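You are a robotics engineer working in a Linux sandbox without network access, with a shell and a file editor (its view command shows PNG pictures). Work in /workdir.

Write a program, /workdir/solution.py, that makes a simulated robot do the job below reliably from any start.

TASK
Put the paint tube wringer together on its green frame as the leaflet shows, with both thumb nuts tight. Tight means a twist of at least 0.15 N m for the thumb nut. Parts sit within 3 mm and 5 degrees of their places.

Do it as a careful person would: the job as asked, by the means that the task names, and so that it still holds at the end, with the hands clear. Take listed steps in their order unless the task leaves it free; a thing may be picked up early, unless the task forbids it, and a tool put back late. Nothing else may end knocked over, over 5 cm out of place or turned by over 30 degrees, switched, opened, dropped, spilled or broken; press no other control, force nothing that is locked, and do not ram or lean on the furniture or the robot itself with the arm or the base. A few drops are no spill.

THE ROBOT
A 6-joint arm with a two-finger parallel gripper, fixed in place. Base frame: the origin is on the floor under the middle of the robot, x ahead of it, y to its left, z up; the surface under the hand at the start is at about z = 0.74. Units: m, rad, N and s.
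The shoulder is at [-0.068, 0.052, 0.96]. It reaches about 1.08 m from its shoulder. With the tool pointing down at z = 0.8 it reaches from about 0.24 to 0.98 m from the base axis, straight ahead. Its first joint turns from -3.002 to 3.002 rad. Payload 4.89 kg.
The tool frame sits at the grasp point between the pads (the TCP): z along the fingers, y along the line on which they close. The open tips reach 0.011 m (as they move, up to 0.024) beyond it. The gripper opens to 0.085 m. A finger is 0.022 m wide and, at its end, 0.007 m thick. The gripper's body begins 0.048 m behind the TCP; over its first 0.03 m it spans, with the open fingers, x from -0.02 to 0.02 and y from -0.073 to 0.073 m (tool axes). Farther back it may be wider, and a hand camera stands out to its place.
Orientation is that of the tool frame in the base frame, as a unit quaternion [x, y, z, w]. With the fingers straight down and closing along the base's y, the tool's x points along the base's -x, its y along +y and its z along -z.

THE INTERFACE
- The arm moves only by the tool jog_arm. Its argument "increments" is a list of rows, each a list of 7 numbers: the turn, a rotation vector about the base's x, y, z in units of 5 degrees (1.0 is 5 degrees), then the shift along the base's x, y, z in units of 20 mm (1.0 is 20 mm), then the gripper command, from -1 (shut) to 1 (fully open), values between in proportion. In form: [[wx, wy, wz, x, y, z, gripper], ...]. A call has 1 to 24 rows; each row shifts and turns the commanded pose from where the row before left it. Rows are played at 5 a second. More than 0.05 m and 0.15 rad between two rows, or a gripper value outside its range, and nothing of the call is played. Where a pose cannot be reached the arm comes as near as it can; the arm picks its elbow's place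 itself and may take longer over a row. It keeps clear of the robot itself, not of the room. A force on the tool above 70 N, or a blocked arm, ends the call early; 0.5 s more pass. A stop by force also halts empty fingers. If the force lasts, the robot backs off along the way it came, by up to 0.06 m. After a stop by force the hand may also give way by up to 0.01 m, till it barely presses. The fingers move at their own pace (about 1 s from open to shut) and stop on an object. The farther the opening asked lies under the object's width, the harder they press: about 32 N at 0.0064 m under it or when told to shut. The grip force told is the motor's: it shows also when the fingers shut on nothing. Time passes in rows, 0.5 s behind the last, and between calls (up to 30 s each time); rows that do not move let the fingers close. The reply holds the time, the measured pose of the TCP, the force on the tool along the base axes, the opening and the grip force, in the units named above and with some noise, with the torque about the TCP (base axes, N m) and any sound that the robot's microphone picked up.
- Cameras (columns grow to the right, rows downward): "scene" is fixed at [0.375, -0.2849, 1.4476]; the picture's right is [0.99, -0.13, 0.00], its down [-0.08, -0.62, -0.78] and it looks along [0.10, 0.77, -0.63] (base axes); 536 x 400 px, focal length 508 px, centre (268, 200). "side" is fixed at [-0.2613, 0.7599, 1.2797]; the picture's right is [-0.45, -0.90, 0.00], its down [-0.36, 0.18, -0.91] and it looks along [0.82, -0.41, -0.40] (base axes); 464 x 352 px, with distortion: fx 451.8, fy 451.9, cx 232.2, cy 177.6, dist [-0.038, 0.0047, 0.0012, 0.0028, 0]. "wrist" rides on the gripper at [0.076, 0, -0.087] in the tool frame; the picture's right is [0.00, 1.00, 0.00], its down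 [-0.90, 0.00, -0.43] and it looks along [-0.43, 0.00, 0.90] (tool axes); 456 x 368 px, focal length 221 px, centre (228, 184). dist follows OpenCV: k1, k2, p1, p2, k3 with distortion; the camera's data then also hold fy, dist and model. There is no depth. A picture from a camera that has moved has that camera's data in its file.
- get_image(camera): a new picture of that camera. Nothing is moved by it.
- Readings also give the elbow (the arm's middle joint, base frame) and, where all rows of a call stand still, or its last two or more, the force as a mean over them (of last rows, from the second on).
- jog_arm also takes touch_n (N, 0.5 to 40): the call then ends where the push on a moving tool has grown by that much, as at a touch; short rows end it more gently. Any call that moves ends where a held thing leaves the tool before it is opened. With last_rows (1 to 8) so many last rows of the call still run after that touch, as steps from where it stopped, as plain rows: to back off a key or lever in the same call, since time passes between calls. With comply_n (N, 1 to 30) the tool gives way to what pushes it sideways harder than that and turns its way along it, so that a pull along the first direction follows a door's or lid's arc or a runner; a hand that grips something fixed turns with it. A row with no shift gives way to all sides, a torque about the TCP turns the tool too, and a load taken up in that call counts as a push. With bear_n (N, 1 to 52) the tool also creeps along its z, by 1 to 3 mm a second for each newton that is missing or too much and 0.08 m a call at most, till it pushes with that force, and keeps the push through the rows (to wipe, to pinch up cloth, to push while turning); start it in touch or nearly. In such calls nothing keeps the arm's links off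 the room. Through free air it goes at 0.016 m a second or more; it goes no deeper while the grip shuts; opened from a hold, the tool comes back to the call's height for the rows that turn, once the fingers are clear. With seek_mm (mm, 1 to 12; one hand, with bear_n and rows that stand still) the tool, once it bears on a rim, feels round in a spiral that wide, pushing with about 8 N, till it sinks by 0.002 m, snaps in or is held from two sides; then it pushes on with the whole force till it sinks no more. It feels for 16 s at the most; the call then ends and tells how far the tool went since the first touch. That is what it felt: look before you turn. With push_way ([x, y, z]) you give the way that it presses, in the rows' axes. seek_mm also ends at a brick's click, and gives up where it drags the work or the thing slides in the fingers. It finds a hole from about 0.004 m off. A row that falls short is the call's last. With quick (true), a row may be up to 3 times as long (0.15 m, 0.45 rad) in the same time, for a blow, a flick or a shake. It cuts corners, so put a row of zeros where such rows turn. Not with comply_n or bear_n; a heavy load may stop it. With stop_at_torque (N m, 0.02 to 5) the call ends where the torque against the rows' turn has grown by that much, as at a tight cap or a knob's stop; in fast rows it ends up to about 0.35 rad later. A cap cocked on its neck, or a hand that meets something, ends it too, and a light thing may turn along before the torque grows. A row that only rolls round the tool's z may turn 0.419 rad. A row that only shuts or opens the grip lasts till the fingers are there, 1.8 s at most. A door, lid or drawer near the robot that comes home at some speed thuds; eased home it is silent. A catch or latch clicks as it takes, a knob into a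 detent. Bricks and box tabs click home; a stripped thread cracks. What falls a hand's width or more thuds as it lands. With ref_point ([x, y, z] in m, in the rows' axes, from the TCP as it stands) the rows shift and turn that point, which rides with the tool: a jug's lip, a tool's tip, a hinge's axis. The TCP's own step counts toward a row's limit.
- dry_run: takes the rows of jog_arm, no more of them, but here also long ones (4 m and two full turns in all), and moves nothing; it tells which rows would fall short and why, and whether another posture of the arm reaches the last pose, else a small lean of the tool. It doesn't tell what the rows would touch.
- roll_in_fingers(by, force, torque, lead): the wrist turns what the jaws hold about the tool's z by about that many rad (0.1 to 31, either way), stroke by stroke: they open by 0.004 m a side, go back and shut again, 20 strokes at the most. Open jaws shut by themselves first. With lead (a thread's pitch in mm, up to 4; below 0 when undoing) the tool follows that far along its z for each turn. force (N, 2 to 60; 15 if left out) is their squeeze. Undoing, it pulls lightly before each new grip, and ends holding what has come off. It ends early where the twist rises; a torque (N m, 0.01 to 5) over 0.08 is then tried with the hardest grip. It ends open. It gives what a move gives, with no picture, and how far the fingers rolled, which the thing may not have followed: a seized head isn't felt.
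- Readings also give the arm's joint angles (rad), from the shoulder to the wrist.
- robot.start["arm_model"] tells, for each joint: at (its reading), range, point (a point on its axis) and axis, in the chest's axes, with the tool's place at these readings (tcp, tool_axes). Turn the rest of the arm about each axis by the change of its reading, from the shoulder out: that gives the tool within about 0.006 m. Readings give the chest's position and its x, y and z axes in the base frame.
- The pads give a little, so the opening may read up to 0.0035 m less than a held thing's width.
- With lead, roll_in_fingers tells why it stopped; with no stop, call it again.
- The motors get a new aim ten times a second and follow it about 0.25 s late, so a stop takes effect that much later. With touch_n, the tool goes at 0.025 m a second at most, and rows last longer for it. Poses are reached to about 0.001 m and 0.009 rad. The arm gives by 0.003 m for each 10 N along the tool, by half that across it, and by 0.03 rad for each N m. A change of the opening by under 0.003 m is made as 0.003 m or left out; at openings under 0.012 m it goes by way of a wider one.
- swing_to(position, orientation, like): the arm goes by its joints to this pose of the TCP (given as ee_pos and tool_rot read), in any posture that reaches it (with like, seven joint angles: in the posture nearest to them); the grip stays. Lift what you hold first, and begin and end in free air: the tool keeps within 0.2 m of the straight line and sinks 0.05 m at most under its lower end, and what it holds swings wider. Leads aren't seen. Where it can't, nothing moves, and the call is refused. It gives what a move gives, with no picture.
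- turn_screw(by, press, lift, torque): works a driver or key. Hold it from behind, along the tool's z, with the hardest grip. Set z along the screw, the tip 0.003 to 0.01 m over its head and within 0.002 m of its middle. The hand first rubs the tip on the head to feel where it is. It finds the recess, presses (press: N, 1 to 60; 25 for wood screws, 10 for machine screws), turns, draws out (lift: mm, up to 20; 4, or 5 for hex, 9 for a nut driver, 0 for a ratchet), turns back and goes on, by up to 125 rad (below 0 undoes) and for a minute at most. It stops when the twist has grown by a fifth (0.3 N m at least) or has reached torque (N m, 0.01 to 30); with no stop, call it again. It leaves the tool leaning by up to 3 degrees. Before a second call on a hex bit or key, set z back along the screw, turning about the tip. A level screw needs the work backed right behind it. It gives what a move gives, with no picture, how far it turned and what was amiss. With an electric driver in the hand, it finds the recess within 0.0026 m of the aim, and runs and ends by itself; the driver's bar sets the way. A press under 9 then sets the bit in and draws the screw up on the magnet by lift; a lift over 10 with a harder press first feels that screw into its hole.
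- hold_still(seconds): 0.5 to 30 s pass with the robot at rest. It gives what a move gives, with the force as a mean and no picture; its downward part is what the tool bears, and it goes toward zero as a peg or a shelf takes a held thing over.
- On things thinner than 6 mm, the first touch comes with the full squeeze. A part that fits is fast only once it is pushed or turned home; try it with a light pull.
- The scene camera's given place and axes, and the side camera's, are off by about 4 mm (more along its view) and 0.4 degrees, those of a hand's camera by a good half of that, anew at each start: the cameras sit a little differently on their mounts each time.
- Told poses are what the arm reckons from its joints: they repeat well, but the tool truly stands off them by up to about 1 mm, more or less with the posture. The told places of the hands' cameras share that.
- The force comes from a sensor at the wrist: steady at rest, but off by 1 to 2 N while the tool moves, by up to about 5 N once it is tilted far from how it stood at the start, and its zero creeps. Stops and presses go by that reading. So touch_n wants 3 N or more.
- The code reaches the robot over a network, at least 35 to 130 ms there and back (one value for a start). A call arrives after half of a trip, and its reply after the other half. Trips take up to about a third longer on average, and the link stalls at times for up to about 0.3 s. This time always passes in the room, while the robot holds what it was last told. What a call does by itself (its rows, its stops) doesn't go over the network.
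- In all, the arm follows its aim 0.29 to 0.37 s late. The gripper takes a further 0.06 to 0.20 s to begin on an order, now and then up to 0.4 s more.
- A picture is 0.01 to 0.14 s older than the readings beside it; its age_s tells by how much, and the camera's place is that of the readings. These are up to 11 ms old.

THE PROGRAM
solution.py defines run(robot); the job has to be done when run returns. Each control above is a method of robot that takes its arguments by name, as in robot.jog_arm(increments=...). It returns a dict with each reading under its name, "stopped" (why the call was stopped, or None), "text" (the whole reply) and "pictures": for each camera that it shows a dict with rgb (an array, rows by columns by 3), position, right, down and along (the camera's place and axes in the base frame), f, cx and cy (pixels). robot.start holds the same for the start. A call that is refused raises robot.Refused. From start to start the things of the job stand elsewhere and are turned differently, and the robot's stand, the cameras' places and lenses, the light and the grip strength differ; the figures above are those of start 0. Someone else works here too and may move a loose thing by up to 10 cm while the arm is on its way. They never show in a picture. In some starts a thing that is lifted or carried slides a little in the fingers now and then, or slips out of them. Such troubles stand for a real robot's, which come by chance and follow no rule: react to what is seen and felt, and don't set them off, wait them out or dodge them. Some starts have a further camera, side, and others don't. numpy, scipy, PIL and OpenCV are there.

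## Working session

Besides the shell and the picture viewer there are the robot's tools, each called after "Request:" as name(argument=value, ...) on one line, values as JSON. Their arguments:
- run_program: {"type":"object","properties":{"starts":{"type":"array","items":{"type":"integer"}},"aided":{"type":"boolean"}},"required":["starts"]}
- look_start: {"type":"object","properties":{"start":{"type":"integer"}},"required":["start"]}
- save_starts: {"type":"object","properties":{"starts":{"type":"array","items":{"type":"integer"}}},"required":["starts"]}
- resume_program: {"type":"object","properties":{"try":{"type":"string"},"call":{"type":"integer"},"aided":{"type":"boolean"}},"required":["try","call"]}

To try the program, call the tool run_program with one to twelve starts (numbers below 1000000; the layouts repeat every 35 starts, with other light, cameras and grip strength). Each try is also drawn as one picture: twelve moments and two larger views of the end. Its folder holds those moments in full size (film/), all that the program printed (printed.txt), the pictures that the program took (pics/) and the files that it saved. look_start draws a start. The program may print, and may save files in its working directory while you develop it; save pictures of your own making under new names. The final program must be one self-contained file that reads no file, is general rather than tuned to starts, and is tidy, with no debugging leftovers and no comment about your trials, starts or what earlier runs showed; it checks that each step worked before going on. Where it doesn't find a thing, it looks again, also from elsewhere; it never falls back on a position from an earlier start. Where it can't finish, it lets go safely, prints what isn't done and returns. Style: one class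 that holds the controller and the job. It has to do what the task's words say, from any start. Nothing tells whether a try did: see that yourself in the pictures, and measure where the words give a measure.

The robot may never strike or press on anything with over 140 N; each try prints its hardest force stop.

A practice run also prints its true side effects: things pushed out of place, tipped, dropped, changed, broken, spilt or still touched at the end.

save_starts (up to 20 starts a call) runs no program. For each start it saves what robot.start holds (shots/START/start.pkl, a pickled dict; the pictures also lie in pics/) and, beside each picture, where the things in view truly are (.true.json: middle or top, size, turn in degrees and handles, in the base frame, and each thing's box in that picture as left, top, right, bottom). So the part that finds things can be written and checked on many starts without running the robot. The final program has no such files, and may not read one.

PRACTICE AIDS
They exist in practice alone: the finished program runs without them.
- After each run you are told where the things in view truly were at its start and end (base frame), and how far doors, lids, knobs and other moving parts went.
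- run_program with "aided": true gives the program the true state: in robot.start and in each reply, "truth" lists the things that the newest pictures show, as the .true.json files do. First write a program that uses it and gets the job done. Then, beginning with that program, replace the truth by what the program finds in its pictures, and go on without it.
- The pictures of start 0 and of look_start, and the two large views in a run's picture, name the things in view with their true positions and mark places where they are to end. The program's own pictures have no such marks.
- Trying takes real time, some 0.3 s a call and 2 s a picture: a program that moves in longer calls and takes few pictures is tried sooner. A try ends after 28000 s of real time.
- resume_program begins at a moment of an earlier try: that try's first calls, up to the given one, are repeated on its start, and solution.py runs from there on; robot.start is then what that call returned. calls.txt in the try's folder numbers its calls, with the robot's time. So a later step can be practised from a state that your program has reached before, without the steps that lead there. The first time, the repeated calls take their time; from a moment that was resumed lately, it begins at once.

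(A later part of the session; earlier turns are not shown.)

```bash
cd /workdir && cat src/b_view.py
```

```text
# A view is a picture with its camera's pose. "Things" are pairs of a shape and its pose.

ANY_AXES = Rotation.from_quat(np.random.default_rng(0).normal(size=(400, 4))).as_matrix()


def make_view(picture):
    image = picture["rgb"].astype(np.float32)
    smooth = cv2.GaussianBlur(np.sqrt(image + 8) * 20, (0, 0), 0.6)
    axes = np.array([picture["right"], picture["down"], picture["along"]]).T
    return SimpleNamespace(
        image=image, f=picture["f"], centre=np.array([picture["cx"], picture["cy"]]) - 0.5,
        camera=pose(picture["position"], Rotation.from_matrix(axes).as_matrix()),
        slopes=[cv2.Sobel(smooth, -1, *order, scale=1 / 8) for order in ((1, 0), (0, 1))],
        blind=np.zeros(image.shape[:2], bool))


def project(view, points):
    seen = carry(inverse(view.camera), points)
    return seen[..., :2] / np.maximum(seen[..., 2:], 0.005) * view.f + view.centre


def pixel_rays(view, pixels):
    flat = (np.asarray(pixels, float) - view.centre) / view.f
    return np.concatenate([flat, np.ones_like(flat[..., :1])], axis=-1) @ view.camera[:3, :3].T


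def on_level(view, pixels, level):
    """Where the rays through pixels meet a level plane."""
    rays = pixel_rays(view, pixels)
    return view.camera[:3, 3] + rays * (level - view.camera[2, 3]) / np.minimum(rays[..., 2:], -0.02)


def in_picture(view, pixels, margin=0):
    """Tells for each pixel whether it lies in the picture and clear of the hand."""
    height, width = view.blind.shape
    inside = np.all((pixels >= margin) & (pixels < (width - 1 - margin, height - 1 - margin)), axis=1)
    columns, rows = pixels[inside].round().astype(int).T
    inside[inside] = ~view.blind[rows, columns]
    return inside


def silhouette(view, things, grow=0):
    mask = np.zeros(view.blind.shape, np.uint8)
    for model, placing in things:
        for corners in model.corners:
            pixels = np.clip(project(view, carry(placing, corners)), -3000, 3000)
            cv2.fillConvexPoly(mask, cv2.convexHull((pixels * 8).round().astype(np.int32)), 1, shift=3)
    return cv2.dilate(mask, np.ones((2 * grow + 1,) * 2, np.uint8)) > 0


def visible_edges(view, model, placing, others=()):
    """The edge points of a shape that a view shows, with their pixels and pixel normals."""
    eye = view.camera[:3, 3]
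    own, tangents = outline_points(model, carry(inverse(placing), eye))
    points = carry(placing, own)
    pixels = project(view, points)
    along = project(view, carry(placing, own + 0.1 * MM * tangents)) - pixels
    keep = in_picture(view, pixels, 4)
    keep &= np.linalg.norm(along, axis=1) * np.linalg.norm(points - eye, axis=1) > 0.03 * MM * view.f
    keep[keep] = ~hidden(points[keep], eye, [(model, placing), *others])
    along = unit(along[keep])
    return points[keep], pixels[keep], np.c_[-along[:, 1], along[:, 0]]


def find_edges(view, pixels, normals, reach):
    """Looks along each normal for the likeliest colour step: its offset and its strength."""
    offsets = np.arange(-np.ceil(2 * reach) - 1, np.ceil(2 * reach) + 2) / 2
    where = (pixels[:, None] + offsets[:, None] * normals[:, None]).astype(np.float32)
    across = sum(cv2.remap(slope, where, None, cv2.INTER_CUBIC) * normals[:, k, None, None]
                 for k, slope in enumerate(view.slopes))
    strength = np.linalg.norm(across, axis=2)
    left, middle, right = strength[:, :-2], strength[:, 1:-1], strength[:, 2:]
    merit = (middle >= left) * (middle > right) * np.sqrt(middle) * np.exp(-(offsets[1:-1] / reach) ** 2)
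    best = np.arange(len(pixels)), merit.argmax(axis=1)
    fine = 0.25 * (right - left)[best] / np.maximum((2 * middle - left - right)[best], 1e-6)
    return offsets[1:-1][best[1]] + np.clip(fine, -0.25, 0.25), middle[best] * (merit[best] > 0)


def edge_equations(view, model, placing, others, reach):
    """How the edges in a view answer to steps of the shape and of the camera, and their misses."""
    points, pixels, normals = visible_edges(view, model, placing, others)
    if not len(points):
        return np.zeros((0, 12)), np.zeros(0), np.zeros(0)
    misses, strength = find_edges(view, pixels, normals, reach)
    seen = carry(inverse(view.camera), points)
    rate = np.c_[normals, -(normals * seen[:, :2]).sum(axis=1) / seen[:, 2]] * view.f / seen[:, 2:]
    outer = rate @ view.camera[:3, :3].T
    rows = np.c_[outer, np.cross(points - placing[:3, 3], outer), -rate, -np.cross(seen, rate)]
    return rows, misses, np.clip((strength - 2.5) / 8, 0, 1)


def refine(views, model, placing, play, axes=np.eye(3), others=(), reaches=(3, 2, 1.5, 1.2),
           camera_play=(0, 0)):
    """Fits a shape to the edges in the views, and with camera_play the camera's mount too.

    play is the doubt in the shape's place (3 in mm) and turn (3 in degrees) along the axes.
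    The result has the pose, the mount's change and the share of the edges that were found.
    """
    doubt = np.r_[play, np.repeat(camera_play, 3)] * np.tile(np.repeat([MM, DEG], 3), 2)
    scale = np.kron(np.diag([1, 1, 0, 0]), axes) + np.diag(np.repeat([0, 1], 6))
    scale, total, mount = scale * doubt, np.zeros(12), np.eye(4)
    for reach in reaches:
        shifted = [SimpleNamespace(**{**vars(view), "camera": view.camera @ mount}) for view in views]
        rows, misses, trust = map(np.concatenate, zip(
            *(edge_equations(view, model, placing, others, reach) for view in shifted)))
        rows, step = rows @ scale, np.zeros(12)
        for softness in (1.0, 0.6, 0.4, 0.3, 0.3):
            weights = trust / (1 + ((misses - rows @ step) / (softness * reach)) ** 2) ** 2
            step = np.linalg.solve((rows.T * weights) @ rows + np.eye(12), (rows.T * weights) @ misses - total)
        total, change = total + step, scale @ step
        placing, mount = moved(placing, change[:3], change[3:6]), mount @ pose(change[6:9], turn(change[9:]))
    found = trust * (np.abs(misses - rows @ step) < 0.7)
    return SimpleNamespace(pose=placing, mount=mount, share=found.sum() / max(len(found), 20), count=len(found))


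def ramp(values, low, high):
    return np.clip((values - low) / (high - low), 0, 1)


def table_tones(tones, usable):
    """The table's tones around each pixel; they carry the light's and the camera's cast."""
    brown = usable & (np.abs(tones[..., 0] - 0.25) < 0.19) & (tones[..., 1] > 0.05)
    typical = np.float32(np.median(tones[brown], axis=0) if brown.sum() > 2000 else (0.19, 0.22, 4.8))
    weights = np.float32(usable & np.all(np.abs(tones - typical) < (0.08, 0.07, 0.8), axis=2))[..., None]
    sums = np.dstack([(tones - typical) * weights, weights])
    for _ in range(2):
        sums = cv2.blur(sums, (61, 61))
    return typical + sums[..., :3] / (sums[..., 3:] + 0.05)


def colour_maps(view):
    """How well each pixel suits each material, from 0 to 1."""
    if not hasattr(view, "colours"):
        image = cv2.GaussianBlur(view.image, (0, 0), 0.7)
        red, green, blue = np.log(image + 6).transpose(2, 0, 1)
        tones = np.dstack([red - green, green - blue, green])
        warm, yellow, light = (tones - table_tones(tones, ~view.blind)).transpose(2, 0, 1)
        plain = ramp(warm, -0.36, -0.28) * ramp(warm, 0.25, 0.15)
        grey = plain * ramp(warm, -0.04, -0.09) * ramp(yellow, -0.04, -0.1)
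        dark = plain * ramp(yellow, 0.3, 0.15)
        glare = ramp(image[..., :2].min(axis=2), 232, 248)
        view.colours = {
            "table": ramp(np.hypot(warm, yellow), 0.1, 0.06) * ramp(light, -0.9, -0.6),
            "green": ramp(red - green, 0.0, -0.2) * ramp(green - blue, -0.08, 0.0),
            "pale green": ramp(warm, -0.24, -0.32) * ramp(yellow - warm, 0.03, 0.1),
            "brass": np.maximum(ramp(yellow, 0.22, 0.38) * ramp(warm, -0.36, -0.28) * ramp(warm, 0.7, 0.5), glare),
            "black": np.maximum(dark * ramp(light, -0.6, -0.9), grey * ramp(light, 0.6, 0.3)),
            "steel": np.maximum(dark * ramp(light, -0.6, -0.9), grey),
            "red": ramp(warm, 0.4, 0.7) * ramp(yellow, 0.3, 0.1),
            "wood": ramp(yellow, 0.03, 0.08) * ramp(yellow, 0.5, 0.38) * ramp(warm, -0.12, -0.06),
            "paper": grey * ramp(light, -0.2, 0.1)}
    return view.colours


def blobs(mask, least):
    """The pixels (column, row) of each patch of the mask that has at least so many."""
    count, labels, stats, _ = cv2.connectedComponentsWithStats(mask.astype(np.uint8))
    return [np.argwhere(labels == k)[:, ::-1] for k in range(1, count) if stats[k, cv2.CC_STAT_AREA] >= least]


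def patch_area(view, pixels, level):
    """The area that a patch of pixels shows to the camera, if it lies at this level."""
    seen = carry(inverse(view.camera), on_level(view, pixels.mean(axis=0), level))
    return len(pixels) * (seen[2] / view.f) ** 2 * seen[2] / np.linalg.norm(seen)


def clues(view, colours, things=(), tone=None):
    """The view with three layers: how each pixel suits the colours, whether that tells anything
    (it doesn't on the hand or on known things of that tone), and how high it meets a known thing."""
    level, alike = np.zeros(view.blind.shape, np.float32), np.zeros(view.blind.shape, np.uint8)
    eye = view.camera[:3, 3]
    for model, placing in things:
        rows, columns = np.nonzero(silhouette(view, [(model, placing)]))
        rays = pixel_rays(view, np.c_[columns, rows])
        runs = first_hit(carry(inverse(placing), eye), rays @ placing[:3, :3], model)
        heights = eye[2] + runs * np.minimum(rays[:, 2], -0.02)
        nearer = heights > level[rows, columns]
        level[rows[nearer], columns[nearer]] = heights[nearer]
        alike[rows[nearer], columns[nearer]] = model.tone in (tone, "any")
    suits = np.max([colour_maps(view)[colour] for colour in colours], axis=0)
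    telling = ~view.blind & (cv2.dilate(alike, np.ones((5, 5), np.uint8)) == 0)
    layers = np.float32(np.dstack([suits, telling, cv2.dilate(level, np.ones((3, 3), np.uint8))]))
    return SimpleNamespace(**{**vars(view), "layers": layers})


def evidence(view, points, level):
    """For a table of points: the colour's evidence and its weight, which is zero where a known
    thing rises above the level."""
    suits, weight, cover = cv2.split(cv2.remap(view.layers, np.float32(project(view, points)), None, cv2.INTER_LINEAR))
    weight = weight * (cover < level + 2 * MM)
    return np.array([suits * weight, weight])


def search(views, model, placings, shifts):
    """Tries poses that share one place at each of the shifts; gives (score, pose), best first.

    The score tells how much more the shape's inside suits the colour than its surroundings do.
    """
    place, cell = placings[0][:3, 3], max(MM, model.radius / 36)
    half, reach = int(1.1 * model.radius / cell) + 4, int(1.1 * np.linalg.norm(shifts, axis=1).max() / cell) + 1
    size, totals = 2 * (half + reach) + 1, 0
    for view in views:
        eye = view.camera[:3, 3]
        near = SimpleNamespace(camera=moved(view.camera, 0, swing(view.camera[:3, 2], unit(place - eye))),
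                               f=np.linalg.norm(place - eye) / cell, centre=half + reach, blind=np.zeros((size, size)))
        suits, weight = evidence(view, eye + pixel_rays(near, grid(range(size), range(size))[..., ::-1]), place[2])
        columns, rows = (project(near, place + shifts) - half).round().clip(0, 2 * reach).astype(int).T
        scores = np.zeros((len(placings), len(shifts)))
        for score, placing in zip(scores, placings):
            inside = np.float32(silhouette(near, [(model, placing)])[reach:-reach, reach:-reach])
            for sign, mask in ((1, inside), (-1, cv2.dilate(inside, np.ones((7, 7), np.uint8)) - inside)):
                seen = np.maximum(cv2.matchTemplate(weight, mask, cv2.TM_CCORR), 0.3 * mask.sum() + 1)
                score += sign * (cv2.matchTemplate(suits, mask, cv2.TM_CCORR) / seen)[rows, columns]
        totals = totals + scores / len(views)
    results = [(scores.max(), moved(placing, shifts[scores.argmax()])) for scores, placing in zip(totals, placings)]
    return sorted(results, key=lambda result: -result[0])


def shifts_within(across, upright, count=10):
    steps = np.linspace(-1, 1, 2 * count + 1)
    return grid(across * steps, across * steps, upright * steps[::2] if upright else [0.0]).reshape(-1, 3)


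def exposure(view, model, placing, things):
    """The share of a shape that is in the picture and not behind the hand or the things."""
    points = carry(placing, model.points[::4]) + UP * 2 * MM
    shown = in_picture(view, project(view, points), 4)
    shown[shown] = ~hidden(points[shown], view.camera[:3, 3], things)
    return shown.mean()


def fit_part(views, kind, guesses, things, span, free=False, tries=3):
    """Fits a part within span of guesses that share one place: its pose and how sure that is.

    Unless it is free, the part keeps its height and turns only about the upright.
    """
    model, near = kind.shape, max(3 * MM, kind.shape.radius / 10)
    worth = np.array([exposure(view, model, guesses[0], things) ** 2 / apart(view.camera, guesses[0])
                      for view in views])
    views = [views[k] for k in np.argsort(-worth)[:4] if worth[k] > (0.1 if free else 0.25) * worth.max()]
    axes, play = (np.eye(3), (3, 3, 3, 6, 6, 6)) if free else ([UP], (3, 3, 0.3, 0, 0, 6))

    def judge(start):
        start = start if free else pose((*start[:2, 3], guesses[0][2, 3]), start[:3, :3])
        fit = refine(views, model, start, play, others=things, reaches=(3, 3, 2, 1.5, 1.2))
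        shade = search(views, model, [fit.pose], np.zeros((1, 3)))[0][0]
        whole = max(exposure(view, model, fit.pose, things) for view in views)
        score = fit.share * np.sqrt(max(0.0, shade)) * ramp(whole, 0.1, 0.7) * (0.87 if free else 1)
        return SimpleNamespace(kind=kind, pose=levelled(kind, fit.pose), score=score, free=free)

    fits, starts = [SimpleNamespace(kind=kind, pose=guesses[0], score=0.0, free=free)], []
    for score, start in search(views, model, guesses, shifts_within(span, free * span)) if views else ():
        if score > 0.05 and len(starts) < tries and all(skew(kind, start, other) > 18 * DEG for other in starts):
            starts.append(start)
    for start in starts:
        for step in (8, 4) if kind.small else (8, 4, 4, 2):
            turned = [moved(start, 0, sign * step * DEG * axis) for sign, axis in product((-1, 1), axes)]
            start = search(views, model, [start] + turned, shifts_within(near, free * near, 6))[0][1]
        fits.append(judge(start))
    if starts and len(guesses) == 1:
        fits.append(judge(guesses[0]))
    best = max(fits, key=lambda fit: fit.score)
    hops = [pose(axis * length * MM) for axis, length in product(np.eye(3)[:2 + free], (-6, -3, 3, 6))]
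    hops += turns_about(1, (-5, 5) if free else ())
    for _ in range(3 if best.score > 0.15 and not kind.small else 0):
        rival = max((judge(best.pose @ hop) for hop in hops), key=lambda fit: fit.score)
        if rival.score < 1.06 * best.score:
            break
        best = rival
    return best


def all_yaws(kind, placing):
    """The pose turned about the upright in steps, till the part looks as it did."""
    placings = [placing]
    for yaw in range(12, 360, 12):
        turned = moved(placing, 0, UP * yaw * DEG)
        if skew(kind, turned, placing) < 6 * DEG:
            break
        placings.append(turned)
    return placings


def recognise(views, kind, place, table, things):
    """The best fit of a part near a place: on the table in one of its ways, at any slant, or level on something."""
    span = 0.4 * kind.shape.radius + 4 * MM
    lying = [moved(attitude, (*place[:2], table)) for attitude in kind.attitudes]
    fits = [fit_part(views, kind, all_yaws(kind, placing), things, span)
            for placing in lying if abs(placing[2, 3] - place[2]) < kind.shape.radius]
    fits.append(fit_part(views, kind, [pose(place, axes) for axes in ANY_AXES], things, span, free=True, tries=6))
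    downs = kind.downs @ fits[-1].pose[:3, :3].T
    slant = swing(downs[downs[:, 2].argmin()], -UP)
    if fits[-1].score and np.linalg.norm(slant) < 8 * DEG and kind.spin != 0:
        fits.append(fit_part(views, kind, [moved(fits[-1].pose, 0, slant)], things, 2 * MM))
    print("   fits", kind.name, np.round([fit.score for fit in fits], 2))  #dbg
    return max(fits, key=lambda fit: fit.score)


def likely_places(views, kind, middle, span, things, count):
    """Where the views agree on a part's colour, within span of a pose on the table; the likeliest first."""
    cell = 5 * MM
    across = np.arange(-span, span, cell)
    own = grid(across, across, np.arange(6 * MM, 0.135, cell))
    cells = carry(middle, own).reshape(len(across), -1, 3)
    suits, weight = sum(evidence(view, cells, cells[..., 2]) for view in views)
    supports = [thing for thing in things if thing[0].tone != "any"]
    gaps = np.minimum(gap_to(supports, cells.reshape(-1, 3), 0.04), own[..., 2].ravel()).reshape(weight.shape)
    filled = (suits / (weight + 0.5)) ** 3 * ramp(gaps, 0.035, 0.012) * (gaps > 0)
    blur = 0.3 * kind.shape.radius / cell
    scores, cells = gaussian_filter(filled.reshape(own.shape[:3]), (blur, blur, 0.8)).ravel(), cells.reshape(-1, 3)
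    places = []
    while len(places) < count and scores.max() > 0.015:
        places.append(cells[scores.argmax()])
        print("   place", kind.name, np.round(places[-1] - middle[:3, 3], 3), round(scores.max(), 3))  #dbg
        scores[np.linalg.norm(cells - places[-1], axis=1) < kind.shape.radius + 0.012] = 0
    return places


# A chart is a map of the work area round the frame, seen from above.

CELL = 2 * MM
CHART = grid(np.arange(-0.48, 0.43, CELL), np.arange(-0.42, 0.27, CELL), [0.0])[:, :, 0].swapaxes(0, 1)


def chart(views, frame, colour, height, things):
    """The mean of a colour over the views at a height above the table; steep, near views count most."""
    points, sums = carry(frame, CHART + UP * height), 0
    for view in views:
        rays = view.camera[:3, 3] - points
        nearness = 0.3 * rays[..., 2] / (rays ** 2).sum(axis=2)
        sums = sums + evidence(clues(view, [colour], things), points, points[..., 2]) * nearness ** 3
    return np.float32(sums[0] / (sums[1] + 0.01))


def footprint(model, yaw, size):
    """A filter that weighs a shape's footprint against the band around it."""
    inside = np.zeros((2 * size + 1,) * 2, np.uint8)
    for corners in model.corners:
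        cells = (corners @ turn(UP * yaw).T)[:, :2] / CELL + size
        cv2.fillConvexPoly(inside, cv2.convexHull(cells.round().astype(np.int32)), 1)
    around = cv2.dilate(inside, np.ones((9, 9), np.uint8)) - inside
    return np.float32(inside / inside.sum() - around / around.sum())


def chart_peaks(views, frame, coats, height, yaws, things, count=1):
    """The poses on the table at which the charts best show all coats of a thing at a height."""
    charts = {colour: chart(views, frame, colour, height, things) for colour in coats}
    size = int(max(model.radius for model in coats.values()) / CELL) + 6
    scores = np.array([np.min([cv2.filter2D(charts[colour], -1, footprint(model, yaw * DEG, size))
                               for colour, model in coats.items()], axis=0) for yaw in yaws])
    best, peaks = scores.max(axis=0), []
    while len(peaks) < count and best.max() > 0.12:
        row, column = np.unravel_index(best.argmax(), best.shape)
        yaw = yaws[scores[:, row, column].argmax()]
        peaks.append(frame @ pose(CHART[row, column], turn(UP * yaw * DEG)))
        cv2.circle(best, (int(column), int(row)), size - 3, 0, -1)
    return peaks
```

```bash
cd /workdir && cat src/c_ctrl.py
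```

```text
HOVER = 55 * MM
DRAG = 50 * MM
NUT_TORQUES = (0.25, 0.25, 0.25, 0.22, 0.2, 0.19, 0.18, 0.18)
NUT_TRAVEL = 6 * MM
SURVEYS = (((0.25, 0.08), (0.25, -0.15), (0, -0.17), (-0.25, -0.15), (-0.25, 0.08), (0, 0.1)),
           ((-0.33, 0.1), (-0.35, -0.1), (-0.25, -0.28), (0, -0.3), (0.25, -0.28), (0.33, -0.08), (0.3, 0.12)))


class Wringer:
    """Drives the arm and puts the wringer together."""

    def __init__(self, robot):
        self.robot = robot
        self.note(robot.start)
        self.opening = FULL_OPENING
        self.told_mount = inverse(self.tool) @ make_view(robot.start["pictures"]["wrist"]).camera
        self.mount = self.told_mount
        self.arm = self.measure_arm(robot.start)
        self.table = TABLE_HEIGHT
        self.frame = self.bare = self.held = None
        self.fixtures, self.parts, self.done = [], [], []

    # The arm

    @staticmethod
    def measure_arm(start):
        model = start["arm_model"]
        points, axes = np.array(model["point"]), np.array(model["axis"])
        links = np.diff(points[[1, 3, 4]], axis=0)
        last = np.array(model["tcp"]) - points[5]
        return SimpleNamespace(
            shoulder=points[0] + start["chest position"], offset=(points[5] - points[0]) @ axes[1],
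            span=np.linalg.norm(np.cross(links, axes[1]), axis=1).sum(),
            wrist=abs(last @ axes[5]), hand=last @ axes[6], roll_limit=model["range"][6][1])

    def posture(self, tool):
        """At a tool pose: the stretch the arm has to spare, its last joint's angle, and its wrist's joints."""
        arm = self.arm
        wrist = tool[:3, 3] - arm.hand * tool[:3, 2]
        out = wrist - arm.shoulder
        swivel = bearing(out) - np.arcsin(min(1.0, arm.offset / np.hypot(*out[:2])))
        side = np.array([-np.sin(swivel), np.cos(swivel), 0])
        ahead = unit(np.cross(tool[:3, 2], side))
        joints = wrist - arm.wrist * ahead - np.outer((0, 0.5, 1), arm.offset * side)
        return SimpleNamespace(spare=arm.span - np.linalg.norm(joints[-1] - arm.shoulder), joints=joints,
                               roll=np.arctan2(ahead @ tool[:3, 1], -ahead @ tool[:3, 0]))

    def reachable(self, tool, spare=6 * MM):
        posture = self.posture(tool)
        return spare <= posture.spare < 0.55 and abs(posture.roll) < self.arm.roll_limit - 0.12

    def pulled_in(self, tool):
        """The pose, drawn towards the shoulder as far as the arm needs."""
        inwards = unit((self.arm.shoulder - tool[:3, 3]) * (1, 1, 0))
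        for _ in range(3):
            tool = moved(tool, inwards * max(0.0, 4 * MM - self.posture(tool).spare))
        return tool

    def note(self, reply):
        self.reply = reply
        self.tool = pose(reply["ee_pos"], Rotation.from_quat(reply["tool_rot"]).as_matrix())
        self.width = reply["width"]

    def follow(self, poses, rest=0, **options):
        """Plays one row for each pose and then rest still ones; tells whether all were played."""
        poses = [self.tool] + list(poses)
        poses += poses[-1:] * rest
        grip = float(np.clip(2 * self.opening / FULL_OPENING - 1, -1, 1))
        rows = [np.r_[turn_vector(new[:3, :3] @ old[:3, :3].T) / (5 * DEG),
                      (new[:3, 3] - old[:3, 3]) / (20 * MM), grip].tolist()
                for old, new in zip(poses, poses[1:])]
        for first in range(0, len(rows), 24):
            self.note(self.robot.jog_arm(increments=rows[first:first + 24], **options))
            if self.reply["stopped"] or apart(self.tool, poses[min(first + 24, len(rows))]) > 10 * MM:
                return False
        return True

    def between(self, start, goal, step=35 * MM):
        """Poses on the straight way to the goal; the wrist turns the way that its joint allows."""
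        lean = swing(start[:3, 2], goal[:3, 2])
        roll = turn_vector((turn(lean) @ start[:3, :3]).T @ goal[:3, :3])[2]
        joint = self.posture(goal).roll - self.posture(start).roll
        roll += 2 * np.pi * round((joint - roll) / (2 * np.pi))
        count = int(np.ceil(max(apart(start, goal) / step, np.hypot(roll, np.linalg.norm(lean)) / 0.14, 0.5)))
        return [pose(start[:3, 3] + share * (goal[:3, 3] - start[:3, 3]),
                     turn(share * lean) @ start[:3, :3] @ turn(UP * share * roll))
                for share in np.arange(1, count + 1) / count]

    def obstacles(self, but=None):
        return self.fixtures + [(part.kind.shape, part.pose) for part in self.parts
                                if part is not but and part is not self.held]

    def clearance(self, tool, opening, things, load=None):
        """The least gap that the wrist, the hand and its load leave to the things; bulky bits keep off the table."""
        balls = hand_balls(opening)
        centres = np.vstack([carry(tool, balls[:, :3]), self.posture(tool).joints])
        radii = np.r_[balls[:, 3], [0.06] * 3]
        gaps = [(gap_to(things, centres, 0.09) - radii).min(),
                (centres[:, 2] - radii)[radii > 0.015].min() - self.table - 18 * MM]
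        if load:
            gaps.append(gap_to(things, carry(tool @ load.grip, load.kind.shape.points[::3]), 0.03).min())
        return min(gaps)

    def travel(self, goal):
        """Goes to the goal through free air, by the lowest way that clears everything; tells whether it arrived."""
        things, ways = self.obstacles() + [(TABLE_TOP, pose(UP * self.table))], []
        opening = max(self.width, self.opening)
        lowest = self.table + (0.075 if apart(self.tool, goal) > 0.03 else 0)
        for level in lowest + np.arange(0, 0.2, 0.015):
            tops = [self.pulled_in(moved(end, UP * max(0.0, level - end[2, 3]))) for end in (self.tool, goal)]
            across = tops[:1] + [self.pulled_in(tool) for tool in self.between(*tops, step=20 * MM)]
            gap = min(self.clearance(tool, opening, things, self.held) for tool in across)
            ways.append((min(gap, 12 * MM) - 0.02 * level, across))
            if gap >= 12 * MM:
                break
        way = [self.tool]
        for tool in max(ways, key=lambda option: option[0])[1] + [goal]:
            way += self.between(way[-1], tool) if not np.allclose(way[-1], tool) else []
        return self.follow(way[1:], rest=3)

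    def go(self, goal, rest=3):
        """Goes straight to the goal."""
        return self.follow(self.between(self.tool, goal, 12 * MM), rest)

    def settle(self, goal):
        """Goes to a near goal and trims the small lag of the joints."""
        moving = self.go(goal)
        for _ in range(5):
            askew = turned_apart(goal, self.tool) > 0.6 * DEG
            if not moving or (np.linalg.norm((goal - self.tool)[:2, 3]) < 0.45 * MM and not askew):
                break
            moving = self.go(goal if askew else moved(self.tool, 0.8 * (goal - self.tool)[:3, 3]), rest=2)

    def feel(self, shift, force, step=2 * MM):
        """Moves slowly by the shift; tells whether the tool was stopped on the way."""
        return not self.follow(self.between(self.tool, moved(self.tool, shift), step), touch_n=force)

    def set_fingers(self, opening):
        self.opening = opening
        self.follow([], rest=2)

    # Seeing

    def look(self):
        view = make_view(self.robot.get_image(camera="wrist")["pictures"]["wrist"])
        view.tool = pose(self.tool[:3, 3], view.camera[:3, :3] @ self.told_mount[:3, :3].T)
        view.camera = view.tool @ self.mount
        view.blind = silhouette(view, [(finger_shape(self.width), view.tool)], grow=2)
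        return view

    def vantage(self, target, distance, heading, slope):
        """The tool pose at which the camera looks at the target, by slope degrees off straight down."""
        axes = hand_axes(heading, slope * DEG - np.arccos(self.mount[2, 2]))
        camera = target - distance * axes @ self.mount[:3, 2]
        return pose(camera - axes @ self.mount[:3, 3], axes)

    def look_at(self, target, distance, heading, slope, lowest, screens=()):
        """Takes a picture of the target from the nearest vantage that the arm can take.

        The tool stays lowest over the table or higher, and the screens are not to hide the target.
        """
        options = product((0, 0.03, 0.07, 0.12), range(-150, 181, 15), range(0, 56, 5))
        things, self.opening = self.obstacles(), FULL_OPENING
        for back, aside, steep in sorted(options, key=lambda o: 600 * o[0] + 0.4 * abs(o[1]) + abs(o[2] - slope)):
            tool = self.vantage(target, distance + back, heading + aside * DEG, steep)
            if (tool[2, 3] > self.table + lowest and self.reachable(tool)
                    and not hidden(target[None], (tool @ self.mount)[:3, 3], screens)[0]
                    and self.clearance(tool, FULL_OPENING, things) > 15 * MM):
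                self.travel(tool)
                return [self.look()]
        return []

    def look_round(self, target, stations, lowest, screens=()):
        """Takes pictures of the target from stations: degrees aside, degrees of slope and distance."""
        outward = bearing(target - self.arm.shoulder)
        return [view for aside, slope, distance in stations
                for view in self.look_at(target, distance, outward + aside * DEG, slope, lowest, screens)]

    def circle_frame(self, lowest):
        stations = ((0, 45, 0.2), (-60, 30, 0.2), (-130, 5, 0.21), (0, 5, 0.27), (60, 30, 0.2), (115, 5, 0.21))
        return self.look_round(carry(self.frame, UP * 0.06), stations, lowest)

    def tour(self, places):
        return [view for x, y in places
                for view in self.look_at(carry(self.frame, (x, y, 0)), 0.3, bearing(self.frame[:, 1]), 15, 0.17)]

    # The frame

    def green_places(self, view):
        """Where a view shows green things as large as the frame, the largest first."""
        level = self.table + 0.03
        patches = sorted(blobs((colour_maps(view)["green"] > 0.5) & ~view.blind, 100), key=len, reverse=True)
        places = [on_level(view, patch.mean(axis=0), level) for patch in patches
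                  if 0.005 < patch_area(view, patch, level) < 0.03]
        return [place for place in places if 0.3 < np.hypot(*place[:2]) < 1.15]

    def match_frame(self, view):
        for place in self.green_places(view)[:3]:
            placings = [pose((*place[:2], self.table), turn(UP * yaw * DEG)) for yaw in range(0, 180, 6)]
            for span in (0.05, 0.02):
                score, best = search([clues(view, ["green"])], FRAME, placings, shifts_within(span, 0))[0]
                placings = [moved(best, 0, UP * yaw * DEG) for yaw in range(-12, 13, 2)]
            fit = refine([view], FRAME, best, (9, 9, 3, 0, 0, 5), reaches=(4, 3, 2, 1.5, 1.2))
            print("frame match", round(score, 2), round(fit.share, 2))  #dbg
            if score > 0.55 and fit.share > 0.25:
                return fit.pose
        return None

    def frame_leads(self):
        """Places worth a look for the frame: green things in sight, then all round the arm."""
        for picture in self.robot.start["pictures"].values():
            yield from self.green_places(make_view(picture))[:2]
        for aside in (0, 30, -30, 60, -60, 90, -90):
            angle = np.clip(bearing(self.robot.start["ee_pos"]) + aside * DEG, -2.5, 2.5)
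            yield np.array([0.8 * np.cos(angle), 0.8 * np.sin(angle), self.table])

    def find_frame(self):
        for lead in self.frame_leads():
            for view in self.look_round(lead, [(0, 20, 0.42)], 0.31):
                self.frame = self.match_frame(view)
                if self.frame is not None:
                    self.fixtures = [(FRAME, self.frame)]
                    return
        raise RuntimeError("the green frame wasn't found")

    def face_frame(self, views):
        """Turns the frame's pose so that its label is where the views show it."""
        label = layer(list(product(range(-24, 25, 3), (-37, -35, -33))), 12) * MM
        options, brightness = [self.frame, moved(self.frame, 0, UP * np.pi)], []
        for placing in options:
            points, shades = carry(placing, label), []
            for view in views:
                pixels = project(view, points)
                shown = in_picture(view, pixels) & ~hidden(points, view.camera[:3, 3], [(FRAME, placing)])
                columns, rows = pixels[shown].round().astype(int).T
                shades += list(1 - colour_maps(view)["green"][rows, columns])
            brightness.append(np.mean(shades) if shades else 0.5)
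        print("label", np.round(brightness, 2))  #dbg
        self.frame = options[int(np.argmax(brightness))]

    def calibrate(self):
        """Looks at the frame from several sides and fits both its pose and the camera's mount."""
        views = self.circle_frame(0.15)
        self.face_frame(views)
        fit = refine(views, FRAME, self.frame, (9, 9, 2, 0, 0, 3), camera_play=(3, 0.3),
                     reaches=(6, 5, 4, 3, 2, 1.5, 1.2, 1.2))
        if fit.share < 0.3:
            raise RuntimeError("the green frame couldn't be measured")
        self.frame, self.mount, self.table = fit.pose, self.mount @ fit.mount, fit.pose[2, 3]
        self.fixtures = [(FRAME, self.frame), (BENCH_END, self.frame)]
        for view in views:
            view.camera = view.tool @ self.mount
        print("frame", np.round(self.frame[:3, 3] / MM, 1), round(bearing(self.frame[:, 0]) / DEG, 2), "share", round(fit.share, 2), "mount", np.round(self.mount[:3, 3] / MM, 2), np.round(turn_vector(fit.mount[:3, :3]) / DEG, 2))  #dbg
        return views
```

```bash
cd /workdir && sed -n 1,300p src/d_job.py
```

```text
    # Finding the parts

    def add_part(self, kind, placing, state):
        """A part's state is "lost", "doubtful", "seen" (from afar), "measured" (from near by) or "fitted"."""
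        self.parts.append(SimpleNamespace(kind=kind, pose=placing, state=state, free=False))
        return self.parts[-1]

    def survey(self, views):
        """Finds what lies in the work area, each thing before those that it may hide or be taken for."""
        for peak in chart_peaks(views, self.frame, {"paper": LEAFLET_FOOT}, 0.0, range(-30, 31, 2), self.fixtures):
            self.fixtures.append((LEAFLET, peak))
        self.add_finds(views, DRIVE)
        self.add_finds(views, UPPER)
        things = self.obstacles()
        for peak in chart_peaks(views, self.frame, REST.coats, 8 * MM, range(-90, 90, 6), things):
            hints = [clues(view, REST.coats, things) for view in views]
            self.fixtures.append((ROLLER_REST, fit_part(hints, REST, all_yaws(REST, peak), things, 0.035).pose))
        self.add_finds(views, BRIDGE)
        self.add_finds(views, SPACERS, BLOCKS, NUTS)
        self.bare = chart(views, self.frame, "table", 0.0, [])

    def add_finds(self, views, *kinds):
        """Adds the parts of these kinds; the likeliest finds come first and rule out others."""
        finds = [find for kind in kinds for find in self.upright_finds(views, kind)]
        self.finds += finds  #dbg
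        for find in sorted(finds, key=lambda find: -find.score):
            kind = find.kind
            if (find.score > 0.2 and sum(part.kind is kind for part in self.parts) < len(kind.seats)
                    and all(apart(find.pose, part.pose) > 0.014 for part in self.parts)):
                self.add_part(kind, find.pose, "seen" if find.score > 0.45 and kind.spin != 0 else "doubtful")
                print("found", self.tell(self.parts[-1]), round(find.score, 2))  #dbg

    def tell(self, part):  #dbg
        own = inverse(self.frame) @ part.pose  #dbg
        return f"{part.kind.name} {np.round(own[:3, 3] / MM, 1)} x{np.round(own[:3, 0], 2)} z{np.round(own[:3, 2], 2)} {part.state} {'free' if part.free else ''}"  #dbg
  #dbg
    def upright_finds(self, views, kind):
        things, upright = self.obstacles(), kind.attitudes[0]
        hints = [clues(view, kind.coats, things, kind.shape.tone) for view in views]
        yaws, count = (range(0, 180, 45), 7) if kind.small else (range(0, 360, 6), 3)
        for peak in chart_peaks(views, self.frame, kind.coats, upright[2, 3], yaws, things, count):
            guesses = all_yaws(kind, peak @ upright) if kind.small else [peak @ upright]
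            yield fit_part(hints, kind, guesses, things, 12 * MM)
            if kind.spin == 0:
                yield fit_part(hints, kind, guesses, things, 12 * MM, free=True)

    def leads(self, part):
        """Places where a part may be: where it was, round about there, on the frame, then anywhere."""
        def spots(views, middle, span, count):
            things = self.obstacles(but=part)
            hints = [clues(view, part.kind.coats, things, part.kind.shape.tone) for view in views]
            return likely_places(hints, part.kind, middle, span, things, count) if views else []

        last = pose((*part.pose[:2, 3], self.table))
        if part.state != "lost":
            yield part.pose[:3, 3]
        if apart(last, self.frame) > 0.12:
            stations = (-70, 25, 0.3), (0, 20, 0.3), (70, 25, 0.3)
            yield from spots(self.look_round(last[:3, 3], stations, 0.18), last, 0.16, 3)
        yield from spots(self.circle_frame(0.18), self.frame, 0.2, 3)
        for places in SURVEYS:
            yield from spots(self.tour(places), self.frame, 0.46, 5)

    def inspect(self, part, seat):
        """Looks at a part's supposed place from several sides; gives the best fit that they allow."""
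        kind, place, things = part.kind, part.pose[:3, 3], self.obstacles(but=part)
        distance = 0.16 + kind.shape.radius
        stations = [(aside, slope, distance) for aside, slope in ((-80, 30), (0, 40), (80, 30), (0, 0))]
        views = self.look_round(place, stations, 0.07, things) or self.look_round(place, stations, 0.07)
        hints = [clues(view, kind.coats, things, kind.shape.tone) for view in views]
        fits = [SimpleNamespace(score=0.0)]
        if hints and apart(part.pose, self.frame @ seat) < 0.07:
            for depth in (0, NUT_TRAVEL / 2, NUT_TRAVEL) if kind is NUTS else (0,):
                fits.append(fit_part(hints, kind, [self.frame @ moved(seat, -UP * depth)], things, 1 * MM))
                print("   on seat", round(fits[-1].score, 2))  #dbg
        below = pose((*place[:2], self.table))
        for spot in likely_places(hints, kind, below, 0.02 + kind.shape.radius / 2, things, 2) if hints else ():
            fit = recognise(hints, kind, spot, self.table, things)
            rivals = [recognise(hints, other, spot, self.table, things).score for other in (SPACERS, NUTS)
                      if other is not kind and other.shape.tone == kind.shape.tone]
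            if fit.score > 0.85 * max(rivals, default=0.0):
                fits.append(fit)
        return max(fits, key=lambda fit: fit.score)

    def find(self, part, seat):
        """Follows the leads till the part is measured."""
        finds = []
        for lead in self.leads(part):
            part.pose = pose(lead, part.pose[:3, :3])
            finds.append(self.inspect(part, seat))
            best = max(finds, key=lambda fit: fit.score)
            print("inspect", part.kind.name, np.round(carry(inverse(self.frame), lead) / MM), round(finds[-1].score, 2))  #dbg
            if best.score > max(0.2, 0.45 - 0.05 * len(finds)):
                part.pose, part.free, part.state = best.pose, best.free, "measured"
                print("measured", self.tell(part), round(best.score, 2), 0.0, 0.0)  #dbg
                return
        raise RuntimeError(f"the {part.kind.name} wasn't found")

    def sight(self, part):
        """Fits a part anew in one close picture; tells whether it may be taken to lie there."""
        kind, things = part.kind, self.obstacles(but=part)
        guesses = all_yaws(kind, part.pose) if kind.small and part.state == "seen" else [part.pose]
        hint = clues(self.look(), kind.coats, things, kind.shape.tone)
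        found = fit_part([hint], kind, guesses, things, 15 * MM if part.state == "seen" else 6 * MM)
        print("sight", kind.name, round(found.score, 2), np.round((found.pose - part.pose)[:3, 3] / MM, 1), round(skew(kind, found.pose, part.pose) / DEG))  #dbg
        if found.score > 0.3:
            part.pose = min((found.pose @ same for same in kind.alike), key=lambda new: turned_apart(new, part.pose))
        return found.score > 0.3 or (part.state == "measured" and (
            found.score > 0.15 or exposure(hint, kind.shape, part.pose, things) < 0.6))

    # Picking up

    def grips(self, part):
        """The ways in which the fingers can close on a part: a cost, the tool's pose, the width, and
        whether the pads meet it squarely."""
        kind, floor = part.kind, max(self.table, underside(part.kind.shape, part.pose))
        cants = (0, 1, -1, 2, -2) if kind.spin is None else (0,)
        for spin, (axis, width), side, cant in product(kind.spins, kind.spans, turns_about(2, (0, 180)), cants):
            closing = (part.pose @ spin)[:3, :3] @ CLOSING_ALONG[axis] @ side[:3, :3]
            closing = turn(unit(np.cross(closing[:, 1], UP)) * cant * min(0.1, 2 * MM / width)) @ closing
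            if abs(closing[2, 1]) > 0.7:
                continue
            for axes in closing @ SWINGS:
                if axes[2, 2] > -np.cos(LEANS[0]):
                    continue
                for offset, rise in product(kind.offsets, (0, 4 * MM) if part.free else (0,)):
                    tool = backed(pose(carry(part.pose, (offset, 0, 0)), axes), tip_reach(width) + kind.tips)
                    lack = floor + 1.5 * MM - carry(tool, tip_corners(width + 12 * MM))[:, 2].min()
                    if lack < (9 * MM if tilt(tool) > 25 * DEG and abs(axes[2, 1]) < 0.2 else 5 * MM):
                        tool = moved(tool, UP * (max(0.0, lack) + rise))
                        cost = 0.6 * tilt(tool) / DEG + (0.4 * abs(offset - kind.offsets[0]) + 3 * rise) / MM
                        yield cost + 8 * abs(cant), tool, width, cant == 0

    def choose_grip(self, part, seat, failed=()):
        """The best grip that the arm reaches and that leaves the fingers room; None if there is none."""
        kind, options = part.kind, []
        for cost, tool, width, square in self.grips(part):
            if self.reachable(tool) and self.reachable(backed(tool, HOVER), 2 * MM):
                tippings, lean = laying(kind, inverse(tool) @ part.pose)
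                direct = (square and tippings == 0 and width == kind.spans[0][1] and abs(lean) < 7 * DEG
                          and (kind.spin == 0 or not part.free))
                cost += 4 * abs(self.posture(tool).roll) + 3 * turned_apart(tool, self.tool)
                cost += 25 * sum(apart(tool, old) < 8 * MM and turned_apart(tool, old) < 20 * DEG for old in failed)
                regrips = 0 if direct else 1 + tippings
                options.append(SimpleNamespace(cost=cost + 70 * regrips, tool=tool, width=width, regrips=regrips))
        things, best = self.obstacles(but=part), None
        for grip in sorted(options, key=lambda grip: grip.cost):
            if best and grip.cost >= best.cost:
                break
            for slack in (16 * MM, 8 * MM):
                opening = grip.width + slack
                gap = self.clearance(grip.tool, opening, things)
                if gap > -1 * MM:
                    gap = min(gap, self.clearance(grip.tool, opening, [(kind.shape, part.pose)]) + 5 * MM,
                              *(self.clearance(backed(grip.tool, back), opening, things) for back in (0.02, HOVER)))
                cost = grip.cost + 5 * (slack < 10 * MM) + 1.2 * max(0.0, 8 - gap / MM) ** 2
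                if gap > -1 * MM and (not best or cost < best.cost):
                    extra = grip.regrips == 0 and self.seating(kind, inverse(grip.tool) @ part.pose, seat) is None
                    if not best or cost + 70 * extra < best.cost:
                        best = SimpleNamespace(**{**vars(grip), "cost": cost + 70 * extra, "opening": opening,
                                                  "gap": gap, "regrips": grip.regrips + extra})
        return best

    def seating(self, kind, grip, seat):
        """The best tool pose that puts a part, held at grip, on its seat; None if there is none."""
        things = self.fixtures + [(part.kind.shape, part.pose) for part in self.parts if part.state == "fitted"]
        tools = [self.frame @ seat @ same @ inverse(grip) for same in kind.alike]
        for tool in sorted(tools, key=lambda tool: tilt(tool) / DEG + 2 * abs(self.posture(tool).roll)):
            if (tilt(tool) < 12 * DEG and self.reachable(moved(tool, UP * (kind.entry + 5 * MM)), 2 * MM)
                    and self.clearance(tool, kind.spans[0][1] + 7 * MM, things) > -1.5 * MM):
                return tool
        return None

    def aim(self, part, seat, failed):
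        """Hovers over a part and looks; gives the grip to take, or None if there is none or the part is gone."""
        for _ in range(3):
            grip, before = self.choose_grip(part, seat, failed), part.pose
            if grip is None:
                return None
            print("grip", part.kind.name, round(grip.cost), "tilt", round(tilt(grip.tool) / DEG), "regrips", grip.regrips, "gap", round(grip.gap / MM, 1), "width", grip.width)  #dbg
            self.opening = grip.opening
            if not self.travel(backed(grip.tool, HOVER)):
                failed.append(grip.tool)
            elif not self.sight(part):
                part.state = "doubtful"
                return None
            elif apart(part.pose, before) < 4 * MM and turned_apart(part.pose, before) < 10 * DEG:
                grip.tool = part.pose @ inverse(before) @ grip.tool
                return grip
        return None

    def way_out(self, part, grip):
        """The level shift that draws a gripped part from under what overhangs it; zero if it needs or has none."""
        things, points = self.obstacles(but=part), carry(part.pose, skin(part.kind.shape))
        lift = np.outer(np.arange(0.005, 0.08, 0.005), -grip.tool[:3, 2])

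        def gaps(shifts):
            cloud = (points + shifts[:, None]).reshape(-1, 3)
            return np.array([gap_to([thing], cloud, 4 * MM).min() for thing in things])

        least = gaps(np.zeros((1, 3))) - 1.5 * MM
        overhanging = gaps(lift) < np.minimum(least, 1 * MM)
        for length, angle in product((0.012, 0.024, 0.036, 0.05), range(0, 360, 15)) if overhanging.any() else ():
            shifts = np.outer(np.arange(length, 0, -3 * MM), turn(UP * angle * DEG)[:, 0])
            tools = [backed(moved(grip.tool, shifts[0]), back) for back in (0, HOVER)]
            if (all(self.reachable(tool, 2 * MM) and self.clearance(tool, grip.width, things) > 0 for tool in tools)
                    and all(gaps(shifts) > least)
                    and all(gaps(shifts[0] + lift) > np.where(overhanging, 3 * MM, least))):
                return shifts[0]
        return np.zeros(3)

    def take(self, part, grip):
        """Closes the fingers on a part and lifts it; tells whether that worked."""
        aside = self.way_out(part, grip)
        self.go(backed(grip.tool, 35 * MM), rest=2)
        self.feel((grip.tool - self.tool)[:3, 3], 5, step=4 * MM)
        print("down", np.round((grip.tool - self.tool)[:3, 3] / MM, 1), self.reply["wrist_force"])  #dbg
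        if (grip.tool - self.tool)[:3, 3] @ grip.tool[:3, 2] < (6 if grip.regrips else 2.5) * MM:
            self.set_fingers(0.0)
            print("closed", self.width, self.reply["grip_force"], self.reply["wrist_force"])  #dbg
            if self.width > 6 * MM:
                self.held, part.width, part.grip = part, self.width, inverse(self.tool) @ part.pose
                part.grip[1, 3] = 0
                part.ready = grip.regrips == 0 and -4.5 * MM < self.width - grip.width < 2 * MM
                if aside.any(): print("aside", np.round(self.frame[:3, :3].T @ aside / MM))  #dbg
                stuck = aside.any() and self.feel(aside + UP * 0.5 * MM, 18, step=3 * MM)
                stuck = stuck or self.feel(-self.tool[:3, 2] * 20 * MM, 18, step=5 * MM)
                if not self.holding():
                    return False
                if not stuck:
                    self.go(backed(moved(grip.tool, aside), HOVER))
                    return self.holding()
            self.held = None
            self.set_fingers(grip.opening)
        self.go(self.pulled_in(backed(self.tool, HOVER)))
        part.state = "doubtful"
        return False

    def holding(self):
        """Tells whether the part is still in the fingers; if it isn't, notes where it fell from."""
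        part = self.held
        if part and (self.reply["grip_force"] < 10 or abs(self.width - part.width) > 3 * MM):
            self.follow([], rest=6)
            part.width, part.ready = self.width, part.ready and abs(self.width - part.width) < 3 * MM
            if self.width < 6 * MM:
                place = (self.tool @ part.grip)[:2, 3]
                part.pose, part.state, self.held = moved(part.kind.attitudes[0], (*place, self.table)), "lost", None
                print("lost", self.tell(part))  #dbg
                self.go(self.pulled_in(moved(self.tool, UP * np.clip(self.table + 0.2 - self.tool[2, 3], 0, 0.1))))
        return self.held is not None

    def choose_drag(self, part):
        """The tool's pose and way for drawing a part into the open; None if there is none."""
        model, things, centre = part.kind.shape, self.obstacles(but=part), part.pose[:3, 3]
        points = carry(part.pose, model.points[::3]) + UP * 3 * MM
        outwards = unit((centre - self.arm.shoulder) * (1, 1, 0))
        pull = 0.01 + max(0.0, np.linalg.norm(centre - self.arm.shoulder) - 0.92)

        def freedom(way):
            gaps = np.array([gap_to(things, points + way * run, 0.04).min() for run in (0.01, 0.02, 0.04, 0.06)])
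            return (gaps + 20 * np.minimum(gaps, 0)).sum() - pull * way @ outwards

        def possible(tools):
            return all(self.reachable(tool) and self.clearance(tool, 0.0, things) > 2 * MM for tool in tools)

        above, back = centre + UP * 0.2, inverse(part.pose)
        beside_bore = 6 * MM * (part.kind is NUTS) * outwards
        depth = first_hit(carry(back, above + beside_bore), -back[None, :3, 2], model)[0]
        top, tools = above - UP * min(0.2, depth), []
        for lean, towards, heading in product((0, 12, 25, 38, 50), range(0, 360, 30), range(0, 360, 30)):
            axes = turn(turn(UP * towards * DEG)[:, 0] * lean * DEG) @ hand_axes(heading * DEG)
            tips = tip_corners(0.0) @ axes.T
            tool = pose(top - tips[tips[:, 2] < tips[:, 2].min() + 2 * MM].mean(axis=0), axes)
            if (lean or not towards) and possible([tool, backed(tool, 0.02), backed(tool, HOVER)]):
                tools.append(tool)
        for way in sorted((turn(UP * angle * DEG)[:, 0] for angle in range(0, 360, 15)), key=freedom, reverse=True):
            for tool in tools:
                end = moved(tool, way * DRAG)
                if possible([end, moved(tool, way * DRAG / 2), backed(end, HOVER)]):
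                    return tool, way
        return None

    def drag(self, part):
        """Presses the shut fingers on a part and draws it into the open; tells whether the frame let them."""
        choice = self.choose_drag(part)
        if choice is None:
            if apart(part.pose, self.frame) > 0.13:
                raise RuntimeError(f"the {part.kind.name} lies where the hand can't get at it")
            return False
        tool, way = choice
        print("drag", self.tell(part), "way", np.round(self.frame[:3, :3].T @ way, 2), "tilt", round(tilt(tool) / DEG))  #dbg
        self.opening = 0.0
        if self.travel(backed(tool, HOVER)) and self.feel(tool[:3, 2] * (HOVER + 8 * MM), 4, step=4 * MM):
            print("touch", np.round((self.tool - tool)[:3, 3] / MM, 1))  #dbg
            self.follow(self.between(self.tool, moved(self.tool, way * DRAG), 3 * MM), bear_n=7, push_way=[0, 0, -1])
            print("dragged", self.reply["stopped"], np.round((self.tool - tool)[:3, 3] / MM), self.reply["wrist_force"])  #dbg
            part.pose = moved(part.pose, (self.tool - tool)[:3, 3] * (0.8, 0.8, 0))
        self.go(self.pulled_in(backed(self.tool, HOVER)))
        return True
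```

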